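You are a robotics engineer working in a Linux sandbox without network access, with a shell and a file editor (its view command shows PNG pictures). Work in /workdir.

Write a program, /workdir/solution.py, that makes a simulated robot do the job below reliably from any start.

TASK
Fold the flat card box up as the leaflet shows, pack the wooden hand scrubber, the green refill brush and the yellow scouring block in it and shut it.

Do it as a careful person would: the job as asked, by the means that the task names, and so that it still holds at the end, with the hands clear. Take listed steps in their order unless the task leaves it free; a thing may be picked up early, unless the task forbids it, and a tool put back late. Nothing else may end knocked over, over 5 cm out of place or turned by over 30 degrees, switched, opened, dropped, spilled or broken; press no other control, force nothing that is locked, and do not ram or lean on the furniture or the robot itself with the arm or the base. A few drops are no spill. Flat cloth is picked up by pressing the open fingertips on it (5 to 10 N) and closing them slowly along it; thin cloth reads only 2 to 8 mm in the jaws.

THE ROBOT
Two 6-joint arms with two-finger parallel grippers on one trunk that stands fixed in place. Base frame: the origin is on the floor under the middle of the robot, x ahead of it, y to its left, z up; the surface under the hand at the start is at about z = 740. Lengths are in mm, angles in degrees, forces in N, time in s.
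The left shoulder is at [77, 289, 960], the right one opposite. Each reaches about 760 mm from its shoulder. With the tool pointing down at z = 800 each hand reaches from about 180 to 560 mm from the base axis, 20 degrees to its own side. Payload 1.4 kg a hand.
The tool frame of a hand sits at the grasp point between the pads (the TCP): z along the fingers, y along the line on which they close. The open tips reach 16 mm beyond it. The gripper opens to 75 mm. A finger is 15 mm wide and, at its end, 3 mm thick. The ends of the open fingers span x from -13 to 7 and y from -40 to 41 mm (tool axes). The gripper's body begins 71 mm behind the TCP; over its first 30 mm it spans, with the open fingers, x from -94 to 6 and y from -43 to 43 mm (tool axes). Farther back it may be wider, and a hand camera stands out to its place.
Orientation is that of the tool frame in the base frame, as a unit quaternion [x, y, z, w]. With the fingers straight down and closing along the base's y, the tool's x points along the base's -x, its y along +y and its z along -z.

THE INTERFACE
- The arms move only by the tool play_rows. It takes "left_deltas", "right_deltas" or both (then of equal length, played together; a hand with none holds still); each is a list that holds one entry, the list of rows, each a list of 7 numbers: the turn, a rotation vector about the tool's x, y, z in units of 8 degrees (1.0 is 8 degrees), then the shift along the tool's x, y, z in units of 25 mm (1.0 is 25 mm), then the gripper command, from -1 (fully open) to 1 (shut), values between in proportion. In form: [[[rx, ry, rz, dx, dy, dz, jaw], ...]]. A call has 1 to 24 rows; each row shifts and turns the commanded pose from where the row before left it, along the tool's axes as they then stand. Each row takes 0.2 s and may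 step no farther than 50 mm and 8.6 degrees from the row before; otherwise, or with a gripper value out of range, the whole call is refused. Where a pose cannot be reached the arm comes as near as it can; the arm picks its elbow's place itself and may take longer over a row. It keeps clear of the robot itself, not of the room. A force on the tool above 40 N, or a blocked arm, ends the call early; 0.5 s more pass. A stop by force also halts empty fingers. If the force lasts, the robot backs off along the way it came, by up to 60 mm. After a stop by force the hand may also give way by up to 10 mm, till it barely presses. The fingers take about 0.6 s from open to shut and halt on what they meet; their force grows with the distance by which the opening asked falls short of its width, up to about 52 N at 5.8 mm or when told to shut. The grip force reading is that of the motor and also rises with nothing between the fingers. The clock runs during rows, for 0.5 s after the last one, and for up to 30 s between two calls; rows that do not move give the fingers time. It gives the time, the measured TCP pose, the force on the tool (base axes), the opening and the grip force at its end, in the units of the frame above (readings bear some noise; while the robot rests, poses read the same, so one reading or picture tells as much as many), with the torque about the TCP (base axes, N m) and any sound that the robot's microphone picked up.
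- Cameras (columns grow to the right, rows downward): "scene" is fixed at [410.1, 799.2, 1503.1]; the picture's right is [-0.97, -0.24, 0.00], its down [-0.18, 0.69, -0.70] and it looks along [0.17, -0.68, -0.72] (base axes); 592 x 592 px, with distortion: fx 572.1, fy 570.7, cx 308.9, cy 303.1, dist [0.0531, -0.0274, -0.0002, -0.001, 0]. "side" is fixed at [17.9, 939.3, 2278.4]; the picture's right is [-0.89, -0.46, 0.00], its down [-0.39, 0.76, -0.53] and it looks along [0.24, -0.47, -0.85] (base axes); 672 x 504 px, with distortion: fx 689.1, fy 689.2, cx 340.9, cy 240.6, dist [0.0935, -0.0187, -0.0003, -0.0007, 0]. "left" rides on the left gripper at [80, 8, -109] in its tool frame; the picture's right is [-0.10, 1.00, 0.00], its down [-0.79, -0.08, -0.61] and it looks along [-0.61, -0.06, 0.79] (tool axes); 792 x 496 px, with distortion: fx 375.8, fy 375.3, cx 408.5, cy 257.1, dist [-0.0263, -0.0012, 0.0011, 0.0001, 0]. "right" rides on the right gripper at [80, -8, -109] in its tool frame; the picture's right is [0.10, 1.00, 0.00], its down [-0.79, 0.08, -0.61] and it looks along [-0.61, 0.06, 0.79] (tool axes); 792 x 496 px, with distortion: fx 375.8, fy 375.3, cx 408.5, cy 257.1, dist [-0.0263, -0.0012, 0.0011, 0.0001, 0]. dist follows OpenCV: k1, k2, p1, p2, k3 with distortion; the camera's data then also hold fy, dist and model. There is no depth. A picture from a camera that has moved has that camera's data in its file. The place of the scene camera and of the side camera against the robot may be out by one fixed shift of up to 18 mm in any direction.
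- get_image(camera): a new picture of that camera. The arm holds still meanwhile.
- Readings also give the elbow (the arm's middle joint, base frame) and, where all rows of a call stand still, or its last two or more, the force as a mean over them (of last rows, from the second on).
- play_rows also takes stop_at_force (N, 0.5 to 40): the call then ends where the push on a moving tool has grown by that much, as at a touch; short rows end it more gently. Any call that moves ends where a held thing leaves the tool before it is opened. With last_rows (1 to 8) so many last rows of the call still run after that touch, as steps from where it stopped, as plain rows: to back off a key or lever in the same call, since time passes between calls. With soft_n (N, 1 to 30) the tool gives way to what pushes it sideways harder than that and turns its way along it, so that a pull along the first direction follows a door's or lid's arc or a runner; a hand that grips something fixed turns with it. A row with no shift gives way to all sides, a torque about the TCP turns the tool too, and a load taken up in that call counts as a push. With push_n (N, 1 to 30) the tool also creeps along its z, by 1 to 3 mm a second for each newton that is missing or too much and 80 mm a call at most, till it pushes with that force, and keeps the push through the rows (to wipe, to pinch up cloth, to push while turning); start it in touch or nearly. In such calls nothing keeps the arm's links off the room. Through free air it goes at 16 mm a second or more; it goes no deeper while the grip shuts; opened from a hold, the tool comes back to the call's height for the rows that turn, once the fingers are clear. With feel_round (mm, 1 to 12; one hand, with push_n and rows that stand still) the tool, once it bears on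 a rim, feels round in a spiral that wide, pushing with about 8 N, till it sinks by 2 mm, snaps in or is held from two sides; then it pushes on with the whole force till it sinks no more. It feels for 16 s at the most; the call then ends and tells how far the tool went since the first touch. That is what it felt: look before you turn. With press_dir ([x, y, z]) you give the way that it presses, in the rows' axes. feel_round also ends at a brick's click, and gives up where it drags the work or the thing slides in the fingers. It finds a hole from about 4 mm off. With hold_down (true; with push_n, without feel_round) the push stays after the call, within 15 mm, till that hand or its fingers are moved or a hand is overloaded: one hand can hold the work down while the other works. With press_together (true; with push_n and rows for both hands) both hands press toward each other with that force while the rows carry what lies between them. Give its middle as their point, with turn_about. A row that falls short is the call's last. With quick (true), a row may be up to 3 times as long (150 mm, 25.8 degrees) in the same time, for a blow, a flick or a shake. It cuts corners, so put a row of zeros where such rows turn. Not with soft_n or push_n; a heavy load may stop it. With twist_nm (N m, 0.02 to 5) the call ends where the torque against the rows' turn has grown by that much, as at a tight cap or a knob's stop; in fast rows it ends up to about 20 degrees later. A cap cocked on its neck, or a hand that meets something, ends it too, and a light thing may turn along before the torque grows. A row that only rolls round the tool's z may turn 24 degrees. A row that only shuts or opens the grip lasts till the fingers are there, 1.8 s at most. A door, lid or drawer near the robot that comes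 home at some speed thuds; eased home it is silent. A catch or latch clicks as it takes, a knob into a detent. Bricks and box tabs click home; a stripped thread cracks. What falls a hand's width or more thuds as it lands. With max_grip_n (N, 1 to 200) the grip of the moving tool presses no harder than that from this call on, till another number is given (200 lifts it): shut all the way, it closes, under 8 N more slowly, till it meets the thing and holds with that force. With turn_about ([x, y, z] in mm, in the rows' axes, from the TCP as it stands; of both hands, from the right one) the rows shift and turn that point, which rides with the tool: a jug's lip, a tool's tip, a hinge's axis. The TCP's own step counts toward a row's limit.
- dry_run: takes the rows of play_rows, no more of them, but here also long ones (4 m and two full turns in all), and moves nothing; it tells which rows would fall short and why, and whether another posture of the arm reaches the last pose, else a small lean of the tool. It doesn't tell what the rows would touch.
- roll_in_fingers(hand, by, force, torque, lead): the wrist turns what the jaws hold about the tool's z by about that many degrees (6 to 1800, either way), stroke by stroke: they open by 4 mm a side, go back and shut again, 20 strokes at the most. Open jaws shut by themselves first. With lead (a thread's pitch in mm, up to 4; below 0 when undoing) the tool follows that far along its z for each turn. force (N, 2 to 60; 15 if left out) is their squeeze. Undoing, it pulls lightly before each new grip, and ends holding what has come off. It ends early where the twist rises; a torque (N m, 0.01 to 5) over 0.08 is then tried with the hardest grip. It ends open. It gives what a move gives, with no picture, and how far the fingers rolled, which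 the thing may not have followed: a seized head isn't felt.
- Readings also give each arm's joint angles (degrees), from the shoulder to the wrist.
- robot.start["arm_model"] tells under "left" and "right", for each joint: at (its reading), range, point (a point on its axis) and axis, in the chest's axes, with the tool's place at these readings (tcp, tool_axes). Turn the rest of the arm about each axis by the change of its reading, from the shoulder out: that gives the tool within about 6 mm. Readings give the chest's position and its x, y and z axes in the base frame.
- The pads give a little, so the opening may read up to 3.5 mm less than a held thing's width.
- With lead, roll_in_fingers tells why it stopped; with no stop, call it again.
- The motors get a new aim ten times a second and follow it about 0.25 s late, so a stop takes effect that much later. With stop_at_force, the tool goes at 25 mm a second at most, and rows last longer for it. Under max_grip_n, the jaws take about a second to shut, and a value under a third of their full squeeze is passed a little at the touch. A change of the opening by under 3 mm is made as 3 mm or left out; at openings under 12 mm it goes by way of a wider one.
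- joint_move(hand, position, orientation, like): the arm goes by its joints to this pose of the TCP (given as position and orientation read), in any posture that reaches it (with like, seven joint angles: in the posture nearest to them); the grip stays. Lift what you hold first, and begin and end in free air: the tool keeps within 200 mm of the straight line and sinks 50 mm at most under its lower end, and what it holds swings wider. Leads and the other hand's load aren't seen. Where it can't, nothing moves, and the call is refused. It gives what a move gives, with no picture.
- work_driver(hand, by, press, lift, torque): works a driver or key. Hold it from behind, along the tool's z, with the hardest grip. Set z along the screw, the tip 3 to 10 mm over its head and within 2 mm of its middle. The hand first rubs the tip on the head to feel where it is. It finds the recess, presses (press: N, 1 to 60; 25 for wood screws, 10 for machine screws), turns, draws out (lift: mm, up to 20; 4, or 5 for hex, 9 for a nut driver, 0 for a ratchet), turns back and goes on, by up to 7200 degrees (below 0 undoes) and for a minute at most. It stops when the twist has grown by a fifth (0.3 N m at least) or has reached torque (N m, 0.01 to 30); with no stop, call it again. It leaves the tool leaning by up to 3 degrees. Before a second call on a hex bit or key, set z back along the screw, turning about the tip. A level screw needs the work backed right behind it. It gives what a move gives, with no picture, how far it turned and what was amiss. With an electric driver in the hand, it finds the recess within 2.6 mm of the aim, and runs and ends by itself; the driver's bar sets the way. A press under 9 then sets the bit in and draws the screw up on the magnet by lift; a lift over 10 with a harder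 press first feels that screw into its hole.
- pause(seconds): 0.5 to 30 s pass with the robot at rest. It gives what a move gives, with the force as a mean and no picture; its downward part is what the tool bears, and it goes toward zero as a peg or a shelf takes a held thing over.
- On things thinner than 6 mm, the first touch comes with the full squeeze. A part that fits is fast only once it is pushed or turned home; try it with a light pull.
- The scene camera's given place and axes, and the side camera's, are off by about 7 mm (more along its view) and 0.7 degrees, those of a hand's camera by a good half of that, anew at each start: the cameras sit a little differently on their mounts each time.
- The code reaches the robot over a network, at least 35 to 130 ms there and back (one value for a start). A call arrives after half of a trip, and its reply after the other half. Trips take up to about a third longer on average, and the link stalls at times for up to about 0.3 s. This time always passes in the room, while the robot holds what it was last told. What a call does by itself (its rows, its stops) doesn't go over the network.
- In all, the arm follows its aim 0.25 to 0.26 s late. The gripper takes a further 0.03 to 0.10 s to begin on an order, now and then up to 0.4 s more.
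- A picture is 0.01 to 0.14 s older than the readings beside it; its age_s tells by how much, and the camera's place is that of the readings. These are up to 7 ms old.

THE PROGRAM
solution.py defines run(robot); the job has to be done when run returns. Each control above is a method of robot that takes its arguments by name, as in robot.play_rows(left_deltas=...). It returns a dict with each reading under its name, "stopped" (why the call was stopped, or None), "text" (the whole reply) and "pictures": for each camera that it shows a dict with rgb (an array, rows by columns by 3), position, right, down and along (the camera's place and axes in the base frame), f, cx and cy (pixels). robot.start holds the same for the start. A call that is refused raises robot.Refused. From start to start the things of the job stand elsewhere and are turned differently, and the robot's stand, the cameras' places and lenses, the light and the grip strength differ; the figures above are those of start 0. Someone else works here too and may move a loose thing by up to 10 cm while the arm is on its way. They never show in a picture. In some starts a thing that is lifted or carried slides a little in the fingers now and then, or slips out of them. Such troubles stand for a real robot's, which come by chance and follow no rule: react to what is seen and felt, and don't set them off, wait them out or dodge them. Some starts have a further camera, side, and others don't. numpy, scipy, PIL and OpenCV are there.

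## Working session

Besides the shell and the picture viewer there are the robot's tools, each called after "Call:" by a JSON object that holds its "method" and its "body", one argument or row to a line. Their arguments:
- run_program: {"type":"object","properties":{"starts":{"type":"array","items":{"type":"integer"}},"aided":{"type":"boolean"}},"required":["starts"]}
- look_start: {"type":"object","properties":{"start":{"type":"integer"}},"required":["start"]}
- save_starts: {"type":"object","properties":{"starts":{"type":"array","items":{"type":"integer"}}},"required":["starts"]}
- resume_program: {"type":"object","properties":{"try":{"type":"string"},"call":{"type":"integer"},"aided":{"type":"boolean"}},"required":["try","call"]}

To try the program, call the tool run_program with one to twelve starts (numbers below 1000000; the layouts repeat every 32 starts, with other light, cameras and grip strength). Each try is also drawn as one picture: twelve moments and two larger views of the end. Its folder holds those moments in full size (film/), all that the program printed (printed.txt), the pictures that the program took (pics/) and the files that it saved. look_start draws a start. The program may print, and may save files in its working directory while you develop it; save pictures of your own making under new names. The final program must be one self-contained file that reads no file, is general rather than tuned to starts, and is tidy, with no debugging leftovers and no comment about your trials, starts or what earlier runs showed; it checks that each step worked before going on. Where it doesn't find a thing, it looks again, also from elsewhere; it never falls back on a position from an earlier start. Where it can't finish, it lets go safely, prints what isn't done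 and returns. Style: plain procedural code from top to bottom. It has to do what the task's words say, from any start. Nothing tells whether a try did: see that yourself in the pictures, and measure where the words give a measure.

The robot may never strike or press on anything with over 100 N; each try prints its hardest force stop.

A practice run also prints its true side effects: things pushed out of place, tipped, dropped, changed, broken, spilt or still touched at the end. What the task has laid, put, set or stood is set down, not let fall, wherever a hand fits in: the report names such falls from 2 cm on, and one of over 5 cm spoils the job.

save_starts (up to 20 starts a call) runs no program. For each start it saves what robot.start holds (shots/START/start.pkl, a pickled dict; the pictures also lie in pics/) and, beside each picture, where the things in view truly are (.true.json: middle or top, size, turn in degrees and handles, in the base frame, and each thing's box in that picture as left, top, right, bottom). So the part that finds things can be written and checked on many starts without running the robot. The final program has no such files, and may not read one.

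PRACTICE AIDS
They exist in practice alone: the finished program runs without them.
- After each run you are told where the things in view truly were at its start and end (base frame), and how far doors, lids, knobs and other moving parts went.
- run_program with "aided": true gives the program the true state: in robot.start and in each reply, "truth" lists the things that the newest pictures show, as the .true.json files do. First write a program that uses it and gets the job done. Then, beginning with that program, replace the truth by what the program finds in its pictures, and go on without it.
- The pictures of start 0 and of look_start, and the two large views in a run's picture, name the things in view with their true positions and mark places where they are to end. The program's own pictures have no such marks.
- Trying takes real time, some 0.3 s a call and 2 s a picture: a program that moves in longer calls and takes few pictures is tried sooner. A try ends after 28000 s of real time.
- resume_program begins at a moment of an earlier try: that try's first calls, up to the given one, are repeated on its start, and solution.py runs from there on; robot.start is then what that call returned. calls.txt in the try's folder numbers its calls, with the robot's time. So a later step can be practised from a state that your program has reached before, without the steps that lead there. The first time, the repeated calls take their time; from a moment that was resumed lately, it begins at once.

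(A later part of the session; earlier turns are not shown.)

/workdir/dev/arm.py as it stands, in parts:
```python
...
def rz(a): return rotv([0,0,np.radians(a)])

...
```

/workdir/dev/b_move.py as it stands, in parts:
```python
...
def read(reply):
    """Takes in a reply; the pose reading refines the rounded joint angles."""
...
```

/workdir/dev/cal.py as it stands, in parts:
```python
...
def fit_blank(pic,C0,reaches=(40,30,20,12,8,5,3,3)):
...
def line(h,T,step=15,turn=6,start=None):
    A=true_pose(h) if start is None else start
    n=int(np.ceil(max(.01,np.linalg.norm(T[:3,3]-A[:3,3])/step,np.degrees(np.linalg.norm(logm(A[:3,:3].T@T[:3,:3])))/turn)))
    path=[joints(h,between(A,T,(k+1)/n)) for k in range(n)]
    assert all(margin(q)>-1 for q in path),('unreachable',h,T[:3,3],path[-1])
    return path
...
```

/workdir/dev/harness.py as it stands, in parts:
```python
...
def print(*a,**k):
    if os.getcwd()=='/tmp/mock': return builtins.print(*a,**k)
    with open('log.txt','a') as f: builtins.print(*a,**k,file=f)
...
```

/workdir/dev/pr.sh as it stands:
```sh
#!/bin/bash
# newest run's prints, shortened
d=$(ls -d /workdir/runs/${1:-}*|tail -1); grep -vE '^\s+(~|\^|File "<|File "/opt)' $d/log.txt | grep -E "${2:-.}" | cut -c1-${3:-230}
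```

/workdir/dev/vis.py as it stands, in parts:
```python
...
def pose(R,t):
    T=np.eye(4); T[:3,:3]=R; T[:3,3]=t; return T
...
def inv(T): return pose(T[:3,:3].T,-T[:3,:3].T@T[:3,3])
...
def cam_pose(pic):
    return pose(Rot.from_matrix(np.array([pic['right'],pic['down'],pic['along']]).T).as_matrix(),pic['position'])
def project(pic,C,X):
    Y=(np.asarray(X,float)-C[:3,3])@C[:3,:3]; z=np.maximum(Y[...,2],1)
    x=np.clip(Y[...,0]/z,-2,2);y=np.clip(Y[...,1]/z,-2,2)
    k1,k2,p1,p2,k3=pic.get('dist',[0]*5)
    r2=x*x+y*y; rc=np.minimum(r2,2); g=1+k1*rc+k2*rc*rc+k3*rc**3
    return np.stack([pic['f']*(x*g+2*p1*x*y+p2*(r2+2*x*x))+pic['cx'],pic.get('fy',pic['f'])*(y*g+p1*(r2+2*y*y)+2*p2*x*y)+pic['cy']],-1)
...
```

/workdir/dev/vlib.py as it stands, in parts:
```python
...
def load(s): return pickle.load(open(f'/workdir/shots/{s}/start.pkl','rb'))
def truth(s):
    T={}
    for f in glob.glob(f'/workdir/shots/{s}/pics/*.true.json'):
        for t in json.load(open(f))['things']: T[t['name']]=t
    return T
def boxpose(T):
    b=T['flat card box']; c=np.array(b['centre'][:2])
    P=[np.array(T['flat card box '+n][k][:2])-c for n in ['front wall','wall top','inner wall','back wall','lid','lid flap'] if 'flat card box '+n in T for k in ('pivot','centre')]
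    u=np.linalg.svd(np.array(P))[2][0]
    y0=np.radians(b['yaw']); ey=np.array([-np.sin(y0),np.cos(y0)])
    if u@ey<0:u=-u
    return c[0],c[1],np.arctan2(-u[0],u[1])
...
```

View /workdir/runs/042_start12/film.png

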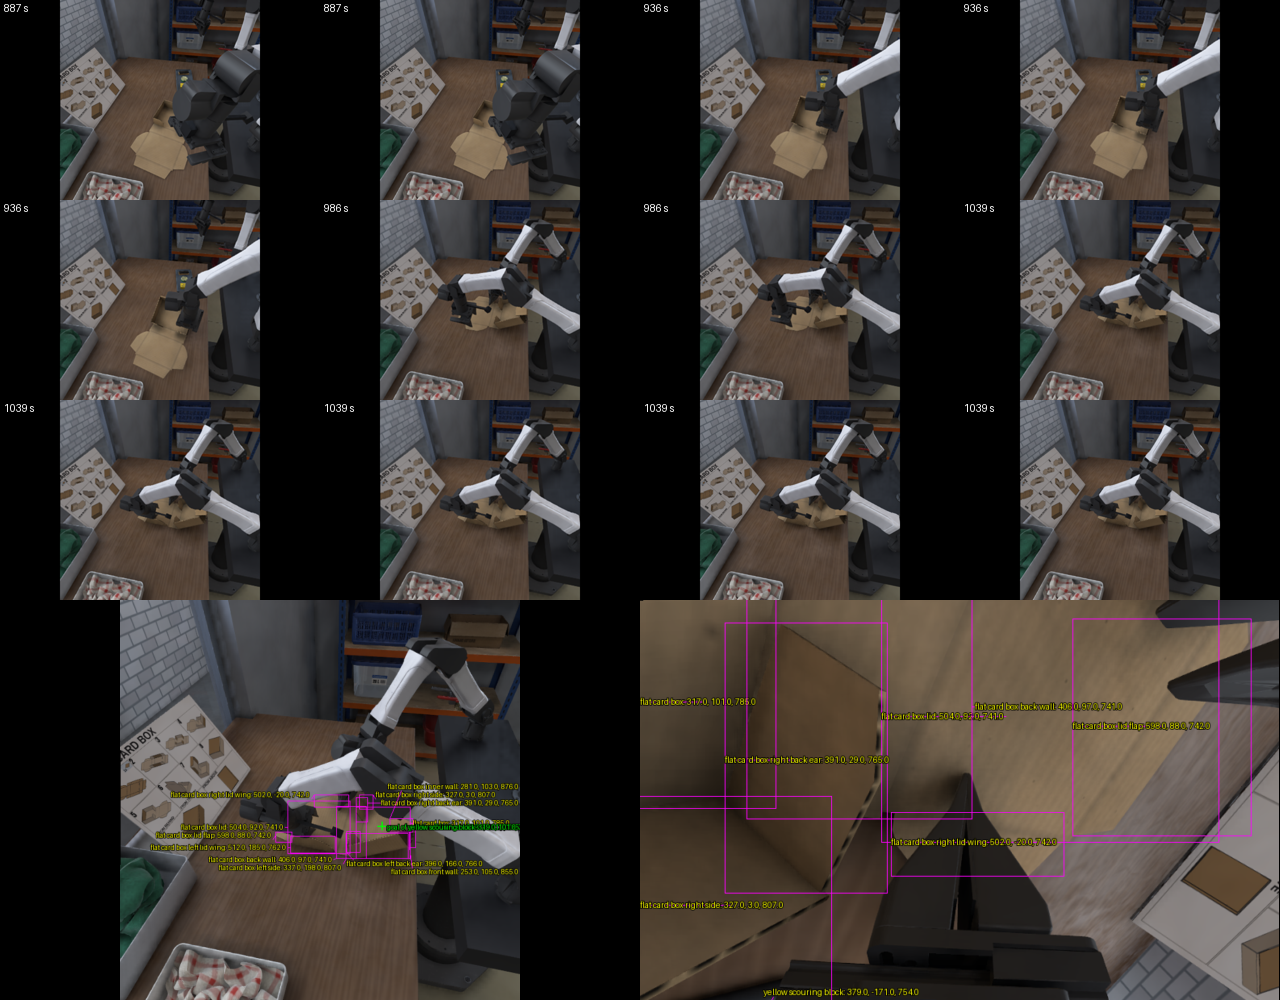

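```bash
cd /workdir/dev && for r in 037 038 039 040; do echo "--- $r"; ./pr.sh $r . 200 | tail -22; done; grep -il click ../runs/*/*.txt | head; head -c 600 ../runs/042_start12/calls.txt
```

```text
--- 037
bears tip [  -2.1 -188.7   -1.4] F [ -3.1 -16.9   2.5]
pried box [413, 134, 741] -12.0 t0 LS=87 RS=86 LF=85 RF=84 LB=90 RB=87 WT=9 IW=-2 tip [  9.6 -97.3  84.1] F [-3.5 -5.3 -0.1]
off box [413, 134, 741] -12.0 t0 LS=87 RS=86 LF=85 RF=84 LB=90 RB=87 WT=9 IW=-2 tip [  -2.1 -185.7   68.3] F [ 3.1  4.5 -0.7]
under box [413, 133, 741] -12.0 t0 LS=87 RS=86 LF=85 RF=84 LB=90 RB=87 WT=6 IW=-2 tip [  -2.2 -185.7   -1.2] F [-2.6 -8.5  4.8]
k1 4N gap 0 box [413, 133, 741] -12.0 t0 LS=87 RS=86 LF=85 RF=84 LB=90 RB=87 FW=2 WT=30 IW=12 tip [  -1.6 -172.    36.5] F [ 0.6 -8.7  0.5]
k2 4N gap 0 box [413, 133, 741] -12.0 t0 LS=87 RS=86 LF=85 RF=84 LB=90 RB=87 FW=40 WT=26 IW=8 tip [  -1.5 -132.4   74.1] F [-0.8 -2.1 -0.9]
k3 4N gap 24 box [413, 133, 741] -12.0 t0 LS=86 RS=84 LF=87 RF=87 LB=90 RB=87 FW=72 WT=22 IW=6 tip [  0.2 -98.8  84.6] F [-4.1 -3.6  0.8]
k4 1N gap 52 box [413, 133, 741] -12.0 t0 LS=86 RS=84 LF=89 RF=89 LB=90 RB=87 FW=88 WT=22 IW=6 tip [  1.4 -82.8  77.7] F [ 1.2 -1.3  2.8]
k5 1N gap 55 box [413, 133, 741] -12.0 t0 LS=86 RS=84 LF=92 RF=92 LB=90 RB=87 FW=91 WT=32 IW=11 tip [  0.9 -66.4  67.6] F [ 0.7 -1.9  4.7]
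k6 2N gap 55 box [413, 133, 741] -12.0 t0 LS=86 RS=84 LF=96 RF=95 LB=90 RB=87 FW=91 WT=52 IW=12 tip [  0.9 -57.5  57.7] F [-1.  -4.1  5. ]
k7 6N gap 49 box [413, 133, 741] -12.0 t0 LS=86 RS=86 LF=97 RF=98 LB=90 RB=87 FW=91 WT=74 IW=14 tip [  0.8 -53.7  47.2] F [-2.6 -6.6  5. ]
k8 6N gap 39 box [413, 133, 741] -12.0 t0 LS=90 RS=90 LF=93 RF=93 LB=90 RB=87 FW=91 WT=98 IW=26 tip [  1.1 -57.2  31.6] F [ 0.1 -0.6  7.5]
LEFT TOOL [[1.6, 0.9, 3.4], [5.5, 5.1, 2.4]]
k9 13N gap 26 box [413, 133, 741] -12.0 t0 LS=90 RS=90 LF=91 RF=91 LB=90 RB=87 FW=90 WT=98 IW=51 tip [  0.8 -63.1  26.2] F [-2.7 -6.3  5.7]
down 27 box [413, 133, 741] -12.0 t0 LS=90 RS=90 LF=90 RF=90 LB=90 RB=87 FW=90 WT=98 IW=60 tip [  1.  -64.1  12.7] F [ 3.5  3.9 10.4]
down 22 box [413, 133, 741] -12.0 t0 LS=90 RS=90 LF=90 RF=90 LB=90 RB=87 FW=89 WT=97 IW=63 tip [  0.7 -65.2  12.2] F [-3.1 -5.2 13.7]
down 26 box [413, 133, 741] -12.0 t0 LS=90 RS=90 LF=90 RF=90 LB=90 RB=87 FW=89 WT=97 IW=62 tip [  1.  -64.9   3.8] F [ 3.   6.  14.6]
down 20 box [413, 133, 741] -12.0 t0 LS=90 RS=90 LF=90 RF=90 LB=90 RB=87 FW=89 WT=88 IW=76 tip [  0.1 -65.9   5.7] F [-1.1 -2.5  6. ]
squeezed gap 8.7 box [413, 132, 743] -12.0 t1 LS=90 RS=90 LF=90 RF=90 LB=90 RB=87 FW=90 WT=73 IW=108 tip [ -0.4 -72.6   6.4] F [-1.6 -3.5 -3.1]
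done box [413, 131, 741] -12.0 t0 LS=90 RS=90 LF=90 RF=90 LB=90 RB=87 FW=90 WT=70 IW=109 MOVED tip [ -3.1 -72.3  61.2] F [-0.7  0.3 -2.5]
front box [413, 131, 742] -12.0 t0 LS=90 LB=90 RB=87
CHECKPOINT front 806.0
--- 038
ODD ["right joints allow a turn about the tool's z of: [60.0, -10.0]"] ['stopped', 'text', 't', "right joints allow a turn about the tool's z of", 'truth', 'pictures']
ODD ["right joints allow a turn about the tool's z of: [60.0, -10.0]"] ['stopped', 'text', 't', "right joints allow a turn about the tool's z of", 'truth', 'pictures']
ODD ["right joints allow a turn about the tool's z of: [60.0, -20.0]"] ['stopped', 'text', 't', "right joints allow a turn about the tool's z of", 'truth', 'pictures']
ODD ["right joints allow a turn about the tool's z of: [60.0, -20.0]"] ['stopped', 'text', 't', "right joints allow a turn about the tool's z of", 'truth', 'pictures']
ODD ["right joints allow a turn about the tool's z of: [60.0, -20.0]"] ['stopped', 'text', 't', "right joints allow a turn about the tool's z of", 'truth', 'pictures']
ODD ["right joints allow a turn about the tool's z of: [60.0, -20.0]"] ['stopped', 'text', 't', "right joints allow a turn about the tool's z of", 'truth', 'pictures']
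ODD ["right joints allow a turn about the tool's z of: [60.0, -30.0]"] ['stopped', 'text', 't', "right joints allow a turn about the tool's z of", 'truth', 'pictures']
above box [415, 133, 741] -12.0 t0 LS=90 RS=90 LF=90 RF=90 LB=90 RB=87 FW=90 WT=70 IW=108 tip [ -4.2 -78.4  55.9] F [0.6 0.9 0.2]
ODD ["right joints allow a turn about the tool's z of: [60.0, -30.0]"] ['stopped', 'text', 't', "right joints allow a turn about the tool's z of", 'truth', 'pictures']
press 5 box [415, 133, 741] -12.0 t0 LS=90 RS=90 LF=90 RF=90 LB=90 RB=87 FW=90 WT=70 IW=108 tip [ -2.2 -76.7  54.5] F [-1.5 -1.5  6.6]
ODD ["right joints allow a turn about the tool's z of: [60.0, -30.0]"] ['stopped', 'text', 't', "right joints allow a turn about the tool's z of", 'truth', 'pictures']
press 10 box [415, 133, 741] -12.0 t0 LS=90 RS=90 LF=90 RF=90 LB=90 RB=87 FW=90 WT=70 IW=108 tip [ -2.9 -75.7  55.1] F [ 0.8  0.1 12.6]
ODD ["right joints allow a turn about the tool's z of: [60.0, -30.0]"] ['stopped', 'text', 't', "right joints allow a turn about the tool's z of", 'truth', 'pictures']
press 16 box [415, 133, 742] -12.0 t0 LS=90 RS=90 LF=90 RF=90 LB=90 RB=87 FW=90 WT=70 IW=108 tip [ -1.8 -75.6  55.9] F [-3.7 -3.9 17.7]
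ODD ["right joints allow a turn about the tool's z of: [60.0, -30.0]"] ['stopped', 'text', 't', "right joints allow a turn about the tool's z of", 'truth', 'pictures']
press 22 box [415, 133, 742] -12.0 t0 LS=90 RS=90 LF=90 RF=90 LB=90 RB=87 FW=90 WT=70 IW=108 tip [ -2.3 -75.4  56.7] F [-0.8 -0.7 24.8]
ODD ["right joints allow a turn about the tool's z of: [60.0, -10.0]"] ['stopped', 'text', 't', "right joints allow a turn about the tool's z of", 'truth', 'pictures']
done box [415, 133, 742] -12.0 t0 LS=90 RS=90 LF=90 RF=90 LB=90 RB=87 FW=90 WT=70 IW=108 MOVED tip [ -3.4 -77.4  91.9] F [-3.6 -5.  -0.9]
ODD ["right joints allow a turn about the tool's z of: [120.0, -120.0]"] ['stopped', 'text', 't', "right joints allow a turn about the tool's z of", 'truth', 'pictures']
ODD ["right joints allow a turn about the tool's z of: [120.0, -120.0]"] ['stopped', 'text', 't', "right joints allow a turn about the tool's z of", 'truth', 'pictures']
CHECKPOINT seated 832.3
--- 039
above box [413, 131, 742] -12.0 t0 LS=90 RS=90 LB=90 RB=87 FW=90 WT=70 IW=108 tip [ -0.1 -67.4  67. ] F [-4.1 -6.6 -1. ]
press 5 box [413, 131, 742] -12.0 t0 LS=90 RS=90 LB=90 RB=87 FW=90 WT=70 IW=108 tip [  0.7 -72.2  58. ] F [ 2.6  5.1 10.8]
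press 10 box [413, 131, 742] -12.0 t0 LS=90 RS=90 LB=90 RB=87 FW=90 WT=70 IW=108 tip [ -1.4 -70.6  59.1] F [-3.1 -5.3 11.1]
press 16 box [413, 131, 742] -12.0 t0 LS=90 RS=90 LB=90 RB=87 FW=90 WT=70 IW=108 tip [  0.3 -70.9  59.5] F [ 0.7  1.3 21.1]
press 22 box [413, 131, 742] -12.0 t0 LS=90 RS=90 LB=90 RB=87 FW=90 WT=70 IW=108 tip [ -0.5 -70.   60.8] F [-2.1 -3.3 23.9]
done box [413, 131, 742] -12.0 t0 LS=90 RS=90 LB=90 RB=87 FW=90 WT=70 IW=108 tip [ -1.  -70.8 100.7] F [-2.7 -3.7  0.3]
CHECKPOINT seated 833.8
--- 040
[ 32.3  38.6 101.   40.6  80.7 -73.1] [ 0.2  1.  -0.2]
inside box [413, 131, 742] -12.0 t0 LS=90 RS=90 LB=90 RB=87 FW=90 WT=70 IW=108 tip [-24.9 -29.2  19.5] F [-0.1 -0.8 -2. ]
[43.5 69.  45.1 64.5 91.1 54.6]
around box [413, 131, 742] -12.0 t0 LS=90 RS=90 LB=90 RB=87 FW=90 WT=70 IW=108 tip [ -0.2 -69.2  11.1] F [ 3.4  4.6 -1.3]
gap 12 11.9 0N box [413, 132, 742] -12.0 t0 LS=90 RS=90 LB=90 RB=87 FW=90 WT=70 IW=108 tip [ -0.5 -69.3  11.4] F [ 2.1  3.1 -1.7]
gap 9 9.3 6N box [413, 133, 742] -12.0 t0 LS=90 RS=90 LB=90 RB=87 FW=90 WT=71 IW=109 tip [ -0.8 -69.5  11.6] F [1.  2.6 0.4]
gap 6 8.7 33N box [413, 133, 742] -12.0 t0 LS=90 RS=90 LB=90 RB=87 FW=90 WT=71 IW=109 tip [ -0.9 -69.3  11.5] F [ 4.6  7.2 -0.2]
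gap 0 8.7 33N box [413, 133, 742] -12.0 t0 LS=90 RS=90 LB=90 RB=87 FW=90 WT=71 IW=109 tip [ -1.  -69.3  11.5] F [4.3 6.7 0.3]
gap 14 13.6 0N box [413, 132, 742] -12.0 t0 LS=90 RS=90 LB=90 RB=87 FW=90 WT=70 IW=109 tip [ -1.3 -69.6  11.4] F [-0.7 -0.9 -1.3]
done box [413, 132, 742] -12.0 t0 LS=90 RS=90 LB=90 RB=87 FW=90 WT=70 IW=109 tip [  0.3 -76.   76.1] F [-2.4 -3.  -1.6]
CHECKPOINT seated 888.4
1 3.4 s play_rows
2 7.4 s play_rows
3 7.4 s get_image
4 10.6 s play_rows
5 10.7 s get_image
6 15.3 s play_rows
7 15.4 s get_image
8 18.1 s play_rows
9 18.1 s get_image
10 22.1 s play_rows
11 22.1 s get_image
12 27.7 s play_rows
13 28.5 s play_rows
14 33.8 s play_rows
15 34.8 s play_rows
16 34.9 s get_image
17 38.4 s play_rows
18 38.4 s get_image
19 44.0 s play_rows
20 47.0 s play_rows
21 47.1 s get_image
22 50.6 s play_rows
23 50.7 s get_image
24 54.5 s play_rows
25 54.6 s get_image
26 60.2 s play_rows
27 61.7 s play_rows
28 62.8 s pause
29 70.0 s play_rows
30 70.8 s play_rows
31 72.7 s play_r
```

```bash
cd /workdir/dev && ls ../runs/040_start12 ../runs/037_start12; cat vlib.py top.py vis.py; cat cal.py; python3 - <<'EOF'
import json
d=json.load(open('/workdir/shots/12/pics/000_left.true.json')) if 0 else None
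import glob
for f in glob.glob('/workdir/shots/12/pics/*.true.json')[:1]:
    print(open(f).read()[:3000])
EOF
```

```text
../runs/037_start12:
calls.txt
ck_front.pkl
film
film.png
log.txt
pics
printed.txt
s00_held.png
s01_pried.png
s02_off.png
s03_under.png
s04_k1_4N_gap_0.png
s05_k2_4N_gap_0.png
s06_k3_4N_gap_24.png
s07_k4_1N_gap_52.png
s08_k5_1N_gap_55.png
s09_k6_2N_gap_55.png
s10_k7_6N_gap_49.png
s11_k8_6N_gap_39.png
s12_k9_13N_gap_26.png
s13_down_27.png
s14_down_22.png
s15_down_26.png
s16_down_20.png
s17_squeezed_gap_8.7.png
s18_done.png
s19_front.png
solution.py

../runs/040_start12:
calls.txt
ck_seated.pkl
film
film.png
log.txt
pics
printed.txt
s00_inside.png
s01_around.png
s02_gap_12_11.9_0N.png
s03_gap_9_9.3_6N.png
s04_gap_6_8.7_33N.png
s05_gap_0_8.7_33N.png
s06_gap_14_13.6_0N.png
s07_done.png
solution.py
import json,glob,pickle,numpy as np,cv2
def load(s): return pickle.load(open(f'/workdir/shots/{s}/start.pkl','rb'))
def truth(s):
    T={}
    for f in glob.glob(f'/workdir/shots/{s}/pics/*.true.json'):
        for t in json.load(open(f))['things']: T[t['name']]=t
    return T
def boxpose(T):
    b=T['flat card box']; c=np.array(b['centre'][:2])
    P=[np.array(T['flat card box '+n][k][:2])-c for n in ['front wall','wall top','inner wall','back wall','lid','lid flap'] if 'flat card box '+n in T for k in ('pivot','centre')]
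    u=np.linalg.svd(np.array(P))[2][0]
    y0=np.radians(b['yaw']); ey=np.array([-np.sin(y0),np.cos(y0)])
    if u@ey<0:u=-u
    return c[0],c[1],np.arctan2(-u[0],u[1])
def proj(p,X):
    R=np.array([p['right'],p['down'],p['along']])
    Y=(X-np.array(p['position']))@R.T
    x=Y[...,0]/Y[...,2];y=Y[...,1]/Y[...,2]
    k1,k2,p1,p2,k3=p.get('dist',[0]*5)
    r2=x*x+y*y; g=1+k1*r2+k2*r2*r2+k3*r2**3
    xd=x*g+2*p1*x*y+p2*(r2+2*x*x); yd=y*g+p1*(r2+2*y*y)+2*p2*x*y
    return np.stack([p['f']*xd+p['cx'],p.get('fy',p['f'])*yd+p['cy']],-1)
def rect(p,pose,xr=(-180,180),yr=(-220,350),k=2,z=743):
    xs=np.arange(xr[0],xr[1],1/k); ys=np.arange(yr[1],yr[0],-1/k)
    X,Y=np.meshgrid(xs,ys); c,s=np.cos(pose[2]),np.sin(pose[2])
    W=np.stack([pose[0]+c*X-s*Y,pose[1]+s*X+c*Y,np.full_like(X,z)],-1)
    uv=proj(p,W).astype(np.float32)
    return cv2.remap(p['rgb'],uv[...,0],uv[...,1],cv2.INTER_CUBIC)
import sys
from vlib import *
def top(n,cam,k=.36):
    s=load(n); p=s['pictures'][cam]
    xs=np.arange(1000,50,-1/k); ys=np.arange(750,-550,-1/k)
    Y,X=np.meshgrid(ys,xs); uv=proj(p,np.stack([X,Y,X*0+742],-1)).astype(np.float32)
    im=cv2.remap(p['rgb'][...,::-1],uv[...,0],uv[...,1],cv2.INTER_LINEAR); im=(255*(im/255.)**.7).astype(np.uint8)
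    P=lambda x,y:(int((750-y)*k),int((1000-x)*k))
    for y in (300,-300): cv2.circle(im,P(60,y),int(530*k),(0,255,255),1)
    cv2.putText(im,str(n),(4,20),0,.7,(0,0,255),2)
    return im
N=[int(a) for a in sys.argv[2:]]; ims=[top(n,sys.argv[1]) for n in N]
cv2.imwrite('/tmp/a.png',np.vstack([np.hstack(ims[i:i+4]) for i in range(0,len(ims),4)]))
from scipy.ndimage import map_coordinates
from scipy.optimize import least_squares
TABLE=740.
def pose(R,t):
    T=np.eye(4); T[:3,:3]=R; T[:3,3]=t; return T
def apply(T,X): return np.asarray(X,float)@T[:3,:3].T+T[:3,3]
def inv(T): return pose(T[:3,:3].T,-T[:3,:3].T@T[:3,3])
def nudge(x,about=(0,0,0)):
    R=rotv(x[3:]); return pose(R,x[:3]+about-R@about)
def cam_pose(pic):
    return pose(Rot.from_matrix(np.array([pic['right'],pic['down'],pic['along']]).T).as_matrix(),pic['position'])
def project(pic,C,X):
    Y=(np.asarray(X,float)-C[:3,3])@C[:3,:3]; z=np.maximum(Y[...,2],1)
    x=np.clip(Y[...,0]/z,-2,2);y=np.clip(Y[...,1]/z,-2,2)
    k1,k2,p1,p2,k3=pic.get('dist',[0]*5)
    r2=x*x+y*y; rc=np.minimum(r2,2); g=1+k1*rc+k2*rc*rc+k3*rc**3
    return np.stack([pic['f']*(x*g+2*p1*x*y+p2*(r2+2*x*x))+pic['cx'],pic.get('fy',pic['f'])*(y*g+p1*(r2+2*y*y)+2*p2*x*y)+pic['cy']],-1)
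def sample(im,uv): return map_coordinates(im,[uv[...,1],uv[...,0]],order=1,mode='nearest')
def peak(d,ts):
    k=d.argmax(1); top=d.max(1)
    w=np.clip(d-.6*top[:,None],0,None)*(np.abs(ts-ts[k][:,None])<2.5)
    return (w*ts).sum(1)/(w.sum(1)+1e-9),top

FINGER=np.array([(10.43,65.19,-68.27),(8.59,44.35,-13.36),(8.06,39.81,14.79),(6.82,37.48,14.88),(-4.24,37.41,14.6),(-38.49,37.6,-29.45)])+[0,0,.6]
def fit_mount(pic,M0):
    spans=[np.linspace(.35,.9,8),np.linspace(.1,.92,8),np.array([.35,.65]),np.linspace(.2,.8,4),np.linspace(.05,.6,8)]
    P=np.vstack([FINGER[i]+t[:,None]*(FINGER[i+1]-FINGER[i]) for i,t in enumerate(spans)])
    T=np.vstack([np.tile(FINGER[i+1]-FINGER[i],(len(t),1)) for i,t in enumerate(spans)])
    sg=np.repeat([1,-1],len(P)); P=np.vstack([P,P*[1,-1,1]]); T=np.vstack([T,T*[1,-1,1]])
    gray=cv2.GaussianBlur(pic['rgb'].astype(np.float32).mean(2),(0,0),.7); x=np.zeros(6)
    for reach in (30,15,8,5,3,3):
        M=nudge(x,M0[:3,3])@M0
        u=project(pic,M,P); t=project(pic,M,P+T*.01)-u
        n=np.stack([-t[:,1],t[:,0]],1)*(sg/np.linalg.norm(t,axis=1))[:,None]
        ts=np.arange(-reach-1.5,reach+1.51,.25); v=sample(gray,u[:,None]+n[:,None]*ts[:,None])
        at,top=peak((v[:,12:]-v[:,:-12])*(v[:,:-12]<np.maximum(60,.6*v[:,12:])),ts[6:-6])
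        seen=u+n*at[:,None]; ok=top>18
        r=least_squares(lambda x:np.r_[((project(pic,nudge(x,M0[:3,3])@M0,P)-seen)*n).sum(1)*ok,x[:3]*.05,x[3:]*60],x,loss='cauchy',f_scale=max(.5,reach/6),x_scale=[1]*3+[.01]*3)
        x=r.x
    return nudge(x,M0[:3,3])@M0,np.mean(ok&(np.abs(r.fun[:-6])<.7))

# ---- blank outline
HALF=[(0,-187.3),(36,-187.3),(37,-190.4),(70,-190.4),(71,-187.3),(93,-187.3),(94.5,-130),(97,-130),(97,-76.5),(100,-76.5),(100,-132),(139.5,-132),(148,-112.5),(148,-74),(150,-74),(150,74),(148,74),(148,112.5),(139.5,132),(100,132),(100,76.5),(97,76.5),(97,129),(92,132),(103,137),(115,147),(126,160),(133,172),(137,185),(137,248),(93,265),(93,272),(88,272),(77,317),(0,317)]
def outline(step=6):
    P=[];N=[]
    for sg in (1,-1):
        for a,b in zip(HALF[:-1],HALF[1:]):
            a=np.array(a,float);b=np.array(b,float);L=np.linalg.norm(b-a)
            if L<12 or (abs(a[0]-b[0])<1 and 96<a[0]<101): continue
            t=(b-a)/L
            for s in np.arange(3,L-2,step):
                P.append([*((a+t*s)*[sg,1]),3]);N.append([sg*t[1],-t[0],0])
    return np.array(P),np.array(N)
def fit_blank(pic,C0,reaches=(40,30,20,12,8,5,3,3)):
    P,N=outline()
    im=cv2.GaussianBlur(pic['rgb'].astype(np.float32),(0,0),.7); f=im@np.array([.5,1,-1],np.float32); g=im.mean(2); x=np.zeros(6); ab=apply(C0,[0,0,150])
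    for reach in reaches:
        C=nudge(x,ab)@C0; u=project(pic,C,P); t=project(pic,C,P+np.cross([0,0,1],N))-u
        n=np.stack([-t[:,1],t[:,0]],1)/(np.linalg.norm(t,axis=1)[:,None]+1e-9); n*=np.sign((n*(project(pic,C,P+N)-u)).sum(1))[:,None]
        ts=np.arange(-reach-1.5,reach+1.51,.25); uv=u[:,None]+n[:,None]*ts[:,None]; v=sample(f,uv); gg=sample(g,uv)
        at,top=peak((v[:,:-12]-v[:,12:])*(gg[:,12:]>50),ts[6:-6]); seen=u+n*at[:,None]
        ok=(top>15)&((seen>3)&(seen<np.array(f.shape[::-1])-4)).all(1)
        r=least_squares(lambda x:np.r_[((project(pic,nudge(x,ab)@C0,P[ok])-seen[ok])*n[ok]).sum(1),x[:3]*.02,x[3:]*(100 if reach>10 else 5)],x,loss='cauchy',f_scale=max(.5,reach/5),x_scale=[1]*3+[.01]*3); x=r.x
    cov=np.linalg.inv(r.jac.T@r.jac)*.09
    return nudge(x,ab)@C0,(np.abs(r.fun[:-6])<.8).sum(),ok.sum(),np.sqrt(np.diag(cov))

# ---- true frame
def true_pose(h,q=None,cal=None):
    c=S[h]['cal'] if cal is None else cal
    p,R=fk(h,(S[h]['q'] if q is None else q)+c[:6])[:2]
    return pose(R,p+c[6:9]+R@c[9:12])
def joints(h,T):
    c=S[h]['cal']; q=ik(h,T[:3,3]-c[6:9]-T[:3,:3]@c[9:12],T[:3,:3])
    return None if q is None else q-c[:6]
def box_T(b): return pose(rz(b[2]),[b[0],b[1],TABLE])
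PRIOR=1/np.array([.6,.6,.6,3,2,3,12,12,8,1.5,1.5,1.5])
def calibrate(views):
    def res(x):
        B=box_T(x[24:]); o=[x[:12]*PRIOR,x[12:24]*PRIOR,(x[24:]-S['box0'])*[.1,.1,.3]]
        for h,q,T in views:
            A=true_pose(h,q,x[:12] if h=='left' else x[12:24]); W=B@T
            o+=[(A[:3,3]-W[:3,3])/1.2,np.degrees(logm(A[:3,:3]@W[:3,:3].T))/.35]
        return np.concatenate(o)
    r=least_squares(res,np.r_[S['left']['cal'],S['right']['cal'],S['box']],loss='soft_l1')
    S['left']['cal'],S['right']['cal'],S['box']=r.x[:12],r.x[12:24],r.x[24:]
    return r.fun[27:].reshape(-1,6)*[1.2,1.2,1.2,.35,.35,.35]

def load_cmd(h,q,F):
    if F is None: return 0
    return fk(h,q)[2][:3].T@np.asarray(F,float)/1000/KP
def follow(paths,jaws=None,force=None,tail=1,**kw):
    """paths: hand -> joint targets, one a row; friction is fed forward"""
    out={}; n=max(len(p) for p in paths.values())+tail
    for h,path in paths.items():
        last=S[h]['q']; F=(force or {}).get(h)
        s=np.clip((S[h]['qc']-last-S[h].get('load',0))/BAND,-1,1); out[h]=[]
        for k in range(n):
            q=path[min(k,len(path)-1)]
            s=np.clip(s+(q-last)/.15,-1,1); last=q
            S[h]['load']=load_cmd(h,q,F)
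            out[h].append(q+BAND*s+S[h]['load'])
    j={h:(list(v)+[v[-1]]*n)[:n] if np.ndim(v) else [v]*n for h,v in jaws.items()} if jaws else None
    return send(out,j,**kw)
def between(A,B,t):
    return pose(A[:3,:3]@rotv(logm(A[:3,:3].T@B[:3,:3])*t),A[:3,3]+(B[:3,3]-A[:3,3])*t)
def line(h,T,step=15,turn=6,start=None):
    A=true_pose(h) if start is None else start
    n=int(np.ceil(max(.01,np.linalg.norm(T[:3,3]-A[:3,3])/step,np.degrees(np.linalg.norm(logm(A[:3,:3].T@T[:3,:3])))/turn)))
    path=[joints(h,between(A,T,(k+1)/n)) for k in range(n)]
    assert all(margin(q)>-1 for q in path),('unreachable',h,T[:3,3],path[-1])
    return path
def sweep(h,q,speed=6):
    q0=S[h]['q']; n=max(2,int(np.ceil(np.abs(q-q0).max()/speed)))
    return [q0+(q-q0)*(k+1)/n for k in range(n)]
def settle(h,q,tol=1.2,tries=4):
    for _ in range(tries):
        if np.linalg.norm(fk(h,q)[0]-fk(h,S[h]['q'])[0])<tol: break
        e=q-S[h]['q']; lag=S[h]['qc']-S[h]['q']
        c=np.where(np.abs(e)<.08,S[h]['qc'],np.where(lag*np.sign(e)>.75*BAND,S[h]['qc']+e*.9,q+BAND*np.sign(e)*.85))
        send({h:[c,c]})
def go(h,T,step=15,jaw=None,exact=False,force=None):
    path=line(h,T,step); follow({h:path},None if jaw is None else {h:jaw},{h:force},tail=2)
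    if exact: settle(h,path[-1])
def tool_at(point,R,tip=(1.3,0,15.5)):
    """pose of the TCP that puts the tool point tip at point"""
    return pose(R,np.asarray(point,float)-R@np.asarray(tip,float))
def B(): return box_T(S['box'])
PARK=np.array([-30,0,95,70,90,0.])
def start_up(robot):
    e=np.zeros((1,6))
    init(robot)
    for h in HANDS: S[h]['cal']=np.zeros(12)
    b=[t for t in robot.start['truth'] if t['name']=='flat card box'][0]
    S['box0']=np.array([*b['centre'][:2],b['yaw']]); S['box']=S['box0'].copy()
    follow({h:sweep(h,PARK) for h in HANDS})
    views=[]
    for h in HANDS:
        best=0
        for at,yaw,tx,ty in (((0,30,110),0,0,0),((-70,-20,90),-60,-25,0),((70,60,90),60,-10,0),((0,110,100),20,-25,-25),((20,-60,80),-30,15,-20)):
            c=apply(B(),at); az=np.degrees(np.arctan2(c[1]-300*SIDE[h],c[0]-60))
            for lean in range(0,60,5):
                q=joints(h,pose(rz(az)@ry(ty-lean)@rx(tx*SIDE[h])@rz(yaw*SIDE[h])@DOWN,c))
                if margin(q)>6: break
            else: continue
            follow({h:sweep(h,q,7)},tail=2); pic=snap(h)
            if best<.95:
                M,sc=fit_mount(pic,inv(pose(*meas(h)[::-1]))@cam_pose(pic))
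                if sc>best: best,S[h]['mount']=sc,M
            C,ni,n,sd=fit_blank(pic,inv(B())@true_pose(h)@S[h]['mount'])
            if ni>.6*n and sd[:3].max()<1:
                views.append((h,S[h]['q'].copy(),C@inv(S[h]['mount']))); e=calibrate(views)
            else: print('bad view',h,ni,n,sd)
        follow({h:sweep(h,PARK,7)})
    print('cal',S['left']['cal'],S['right']['cal'],S['box'],len(views),'rms',np.sqrt((e**2).mean(0)))
{"time_s": 0.0, "things": [{"name": "flat card box", "centre": [370.0, 119.0, 741.0], "size": [193.0, 153.0, 3.0], "yaw": -96.0, "tilt": 0, "foot_top_z": [740.0, 743.0], "box": [349, 279, 431, 341]}, {"name": "wooden hand scrubber", "centre": [410.0, -338.0, 754.0], "size": [80.0, 32.0, 20.0], "yaw": 14.0, "tilt": 0, "foot_top_z": [744.0, 764.0], "box": [310, 195, 338, 213]}, {"name": "flat card box inside", "top": [372.0, 119.0, 743.0], "size": [166.0, 116.0], "yaw": -96.0}, {"name": "green refill brush", "centre": [397.0, -254.0, 754.0], "size": [49.0, 49.0, 20.0], "yaw": -170.0, "tilt": 0, "foot_top_z": [744.0, 764.0], "box": [327, 212, 345, 227]}, {"name": "yellow scouring block", "centre": [379.0, -171.0, 754.0], "size": [75.0, 45.0, 20.0], "yaw": 7.0, "tilt": 0, "foot_top_z": [744.0, 764.0], "box": [334, 225, 366, 246]}, {"name": "flat card box right front ear", "centre": [255.0, 7.0, 741.0], "handles": [[233.0, 14.0, 741.0]], "moves": "turns", "axis": [0.1, 0.99, 0.0], "pivot": [284.0, 4.0, 741.0], "now": -0.0, "shut_open": [90.0, 0.0], "box": [405, 265, 432, 279]}, {"name": "flat card box front wall", "centre": [267.0, 130.0, 741.0], "moves": "turns", "axis": [0.1, 0.99, 0.0], "pivot": [294.0, 127.0, 741.0], "now": -0.0, "shut_open": [90.0, 0.0], "box": [410, 276, 454, 333]}, {"name": "flat card box right side", "centre": [357.0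, -3.0, 741.0], "moves": "turns", "axis": [-0.99, 0.1, 0.0], "pivot": [360.0, 23.0, 741.0], "now": 0.0, "shut_open": [90.0, 0.0], "box": [348, 265, 409, 285]}, {"name": "flat card box wall top", "centre": [237.0, 133.0, 741.0], "moves": "turns", "axis": [0.1, 0.99, 0.0], "pivot": [241.0, 133.0, 741.0], "now": -0.0, "shut_open": [90.0, 0.0], "box": [432, 277, 456, 329]}, {"name": "flat card box inner wall", "centre": [208.0, 136.0, 741.0], "handles": [[190.0, 138.0, 741.0]], "moves": "turns", "axis": [0.1, 0.99, 0.0], "pivot": [234.0, 133.0, 741.0], "now": -0.0, "shut_open": [90.0, 0.0], "box": [434, 275, 478, 329]}, {"name": "flat card box right back ear", "centre": [459.0, -14.0, 741.0], "handles": [[482.0, -12.0, 741.0]], "moves": "turns", "axis": [-0.1, -0.99, 0.0], "pivot": [430.0, -12.0, 741.0], "now": 0.0, "shut_open": [90.0, 0.0], "box": [324, 272, 350, 288]}, {"name": "grey order tray", "centre": [395.0, -254.0, 746.0], "size": [125.0, 280.0, 12.0], "yaw": 10.0, "tilt": 0, "foot_top_z": [740.0, 752.0], "box": [298, 192, 380, 255]}, {"name": "flat card box left front ear", "centre": [281.0, 252.0, 741.0], "handles": [[257.0, 244.0, 741.0]], "moves": "turns", "axis": [0.1, 0.99, 0.0], "pivot": [310.0, 250.0, 741.0], "now": -0.0, "shut_open": [90.0, 0.0], "box": [430, 330, 461, 349]}, {"name": "flat card box back wall", "centre": [473.0, 108.0, 741.0], "moves": "turns", "axis": [-0.1, -0.99, 0.0], "pivot": [446.0, 111.0, 741.0], "now": -0.0, "shut_open": [90.0, 0.0], "box": [328, 285, 364, 343]}, {"name": "flat card box left side", "centre": [383.0, 242.0, 741.0], "moves": "turns", "axis": [0.99, -0.1, 0.0], "
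```

View /workdir/runs/040_start12/s00_inside.png

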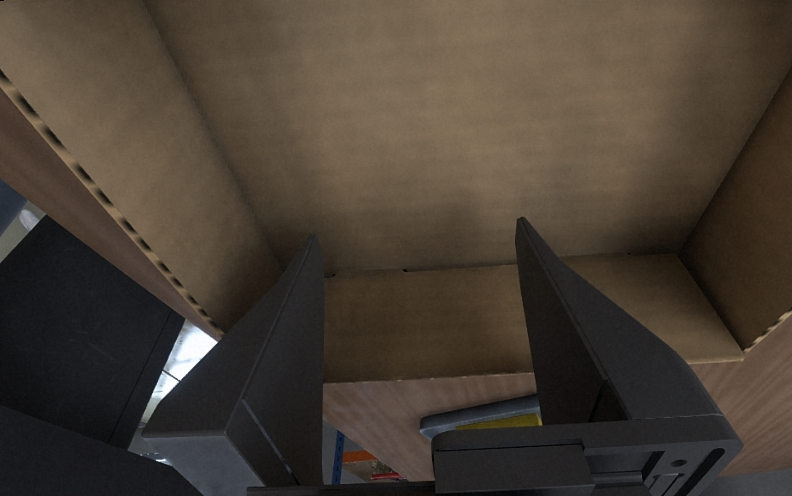

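```bash
cd /workdir/dev && cat > /tmp/slot.py <<'EOF'
import sys; sys.path.insert(0,'/workdir/dev')
from vlib import *
exec(open('/workdir/dev/arm.py').read()); exec(open('/workdir/dev/vis.py').read()); exec(open('/workdir/dev/cal.py').read())
ims=[]
for n in range(32):
    s=load(n); T=truth(n); b=boxpose(T); p=s['pictures']['left']
    B=pose(rz(np.degrees(b[2])),[b[0],b[1],740])
    C0=inv(B)@cam_pose(p)
    uv=project(p,C0,np.array([[-55,-70,3],[55,-70,3],[-55,-190,3],[55,-190,3]]))
    if (uv[:,0]<10).any() or (uv[:,0]>780).any() or (uv[:,1]<10).any() or (uv[:,1]>260).any(): 
        if (uv[:2,1]>300).any() or (uv[:2]<5).any(): continue
    C,ni,nn,sd=fit_blank(p,C0)
    print(n,ni,nn,sd.round(2),C[:3,3].round())
    if ni>.7*nn:
        k=5; X,Y=np.meshgrid(np.arange(-110,110,1/k),np.arange(-55,-85,-1/k))
        uv=project(p,C,np.stack([X,Y,X*0+3],-1)).astype(np.float32)
        im=cv2.remap(p['rgb'][...,::-1],uv[...,0],uv[...,1],cv2.INTER_CUBIC)
        for y in (-65,-70,-75): cv2.line(im,(0,int((-55-y)*k)),(30,int((-55-y)*k)),(0,255,255),1); cv2.line(im,(530,int((-55-y)*k)),(570,int((-55-y)*k)),(0,255,255),1)
        cv2.putText(im,str(n),(40,20),0,.6,(0,255,255),1); ims.append(im)
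cv2.imwrite('/tmp/a.png',np.vstack(ims[:7]))
EOF
OPENBLAS_NUM_THREADS=1 python3 /tmp/slot.py
```

```text
1 181 203 [0.12 0.21 0.14 0.   0.   0.  ] [-197.  -45.  325.]
2 159 197 [0.63 0.16 0.17 0.   0.   0.  ] [  -6. -223.  372.]
3 175 212 [0.31 0.21 0.3  0.   0.   0.  ] [-116. -194.  360.]
4 130 172 [0.3  0.23 0.15 0.   0.   0.  ] [ -72. -136.  315.]
5 135 156 [0.53 0.15 0.2  0.   0.   0.  ] [ -63. -160.  323.]
7 139 151 [0.35 0.24 0.08 0.   0.   0.  ] [  -5. -103.  319.]
8 131 162 [0.26 0.24 0.21 0.   0.   0.  ] [126. -27. 322.]
9 155 173 [0.41 0.32 0.13 0.   0.   0.  ] [   6. -173.  387.]
10 165 196 [0.41 0.11 0.13 0.   0.   0.  ] [ -43. -211.  320.]
12 161 177 [0.24 0.11 0.23 0.   0.   0.  ] [ 103. -181.  310.]
13 151 167 [0.45 0.34 0.21 0.   0.   0.  ] [  79. -127.  378.]
14 114 136 [0.21 0.5  0.47 0.   0.   0.  ] [-222.    3.  316.]
15 131 157 [0.22 0.25 0.28 0.   0.   0.  ] [175.  -3. 322.]
16 115 138 [0.35 0.17 0.15 0.   0.   0.  ] [ -82. -128.  318.]
17 150 179 [0.54 0.18 0.14 0.   0.   0.  ] [ -16. -218.  356.]
18 100 125 [0.73 0.64 0.32 0.   0.   0.  ] [-105.   31.  323.]
19 168 207 [0.24 0.16 0.27 0.   0.   0.  ] [-164. -199.  367.]
20 124 157 [0.13 0.19 0.21 0.   0.   0.  ] [-215.   84.  319.]
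21 105 133 [0.56 0.62 0.6  0.   0.   0.  ] [-171.    1.  338.]
22 129 164 [0.22 0.21 0.1  0.   0.   0.  ] [-162.  -27.  308.]
23 161 187 [0.18 0.2  0.31 0.   0.   0.  ] [-258. -163.  366.]
27 92 145 [0.24 0.19 0.19 0.   0.   0.  ] [-142. -154.  327.]
28 125 133 [0.32 0.31 0.18 0.   0.   0.  ] [  93. -110.  323.]
29 186 210 [0.18 0.27 0.32 0.   0.   0.  ] [-240. -152.  381.]
31 137 173 [0.29 0.22 0.16 0.   0.   0.  ] [ -80. -119.  322.]
```

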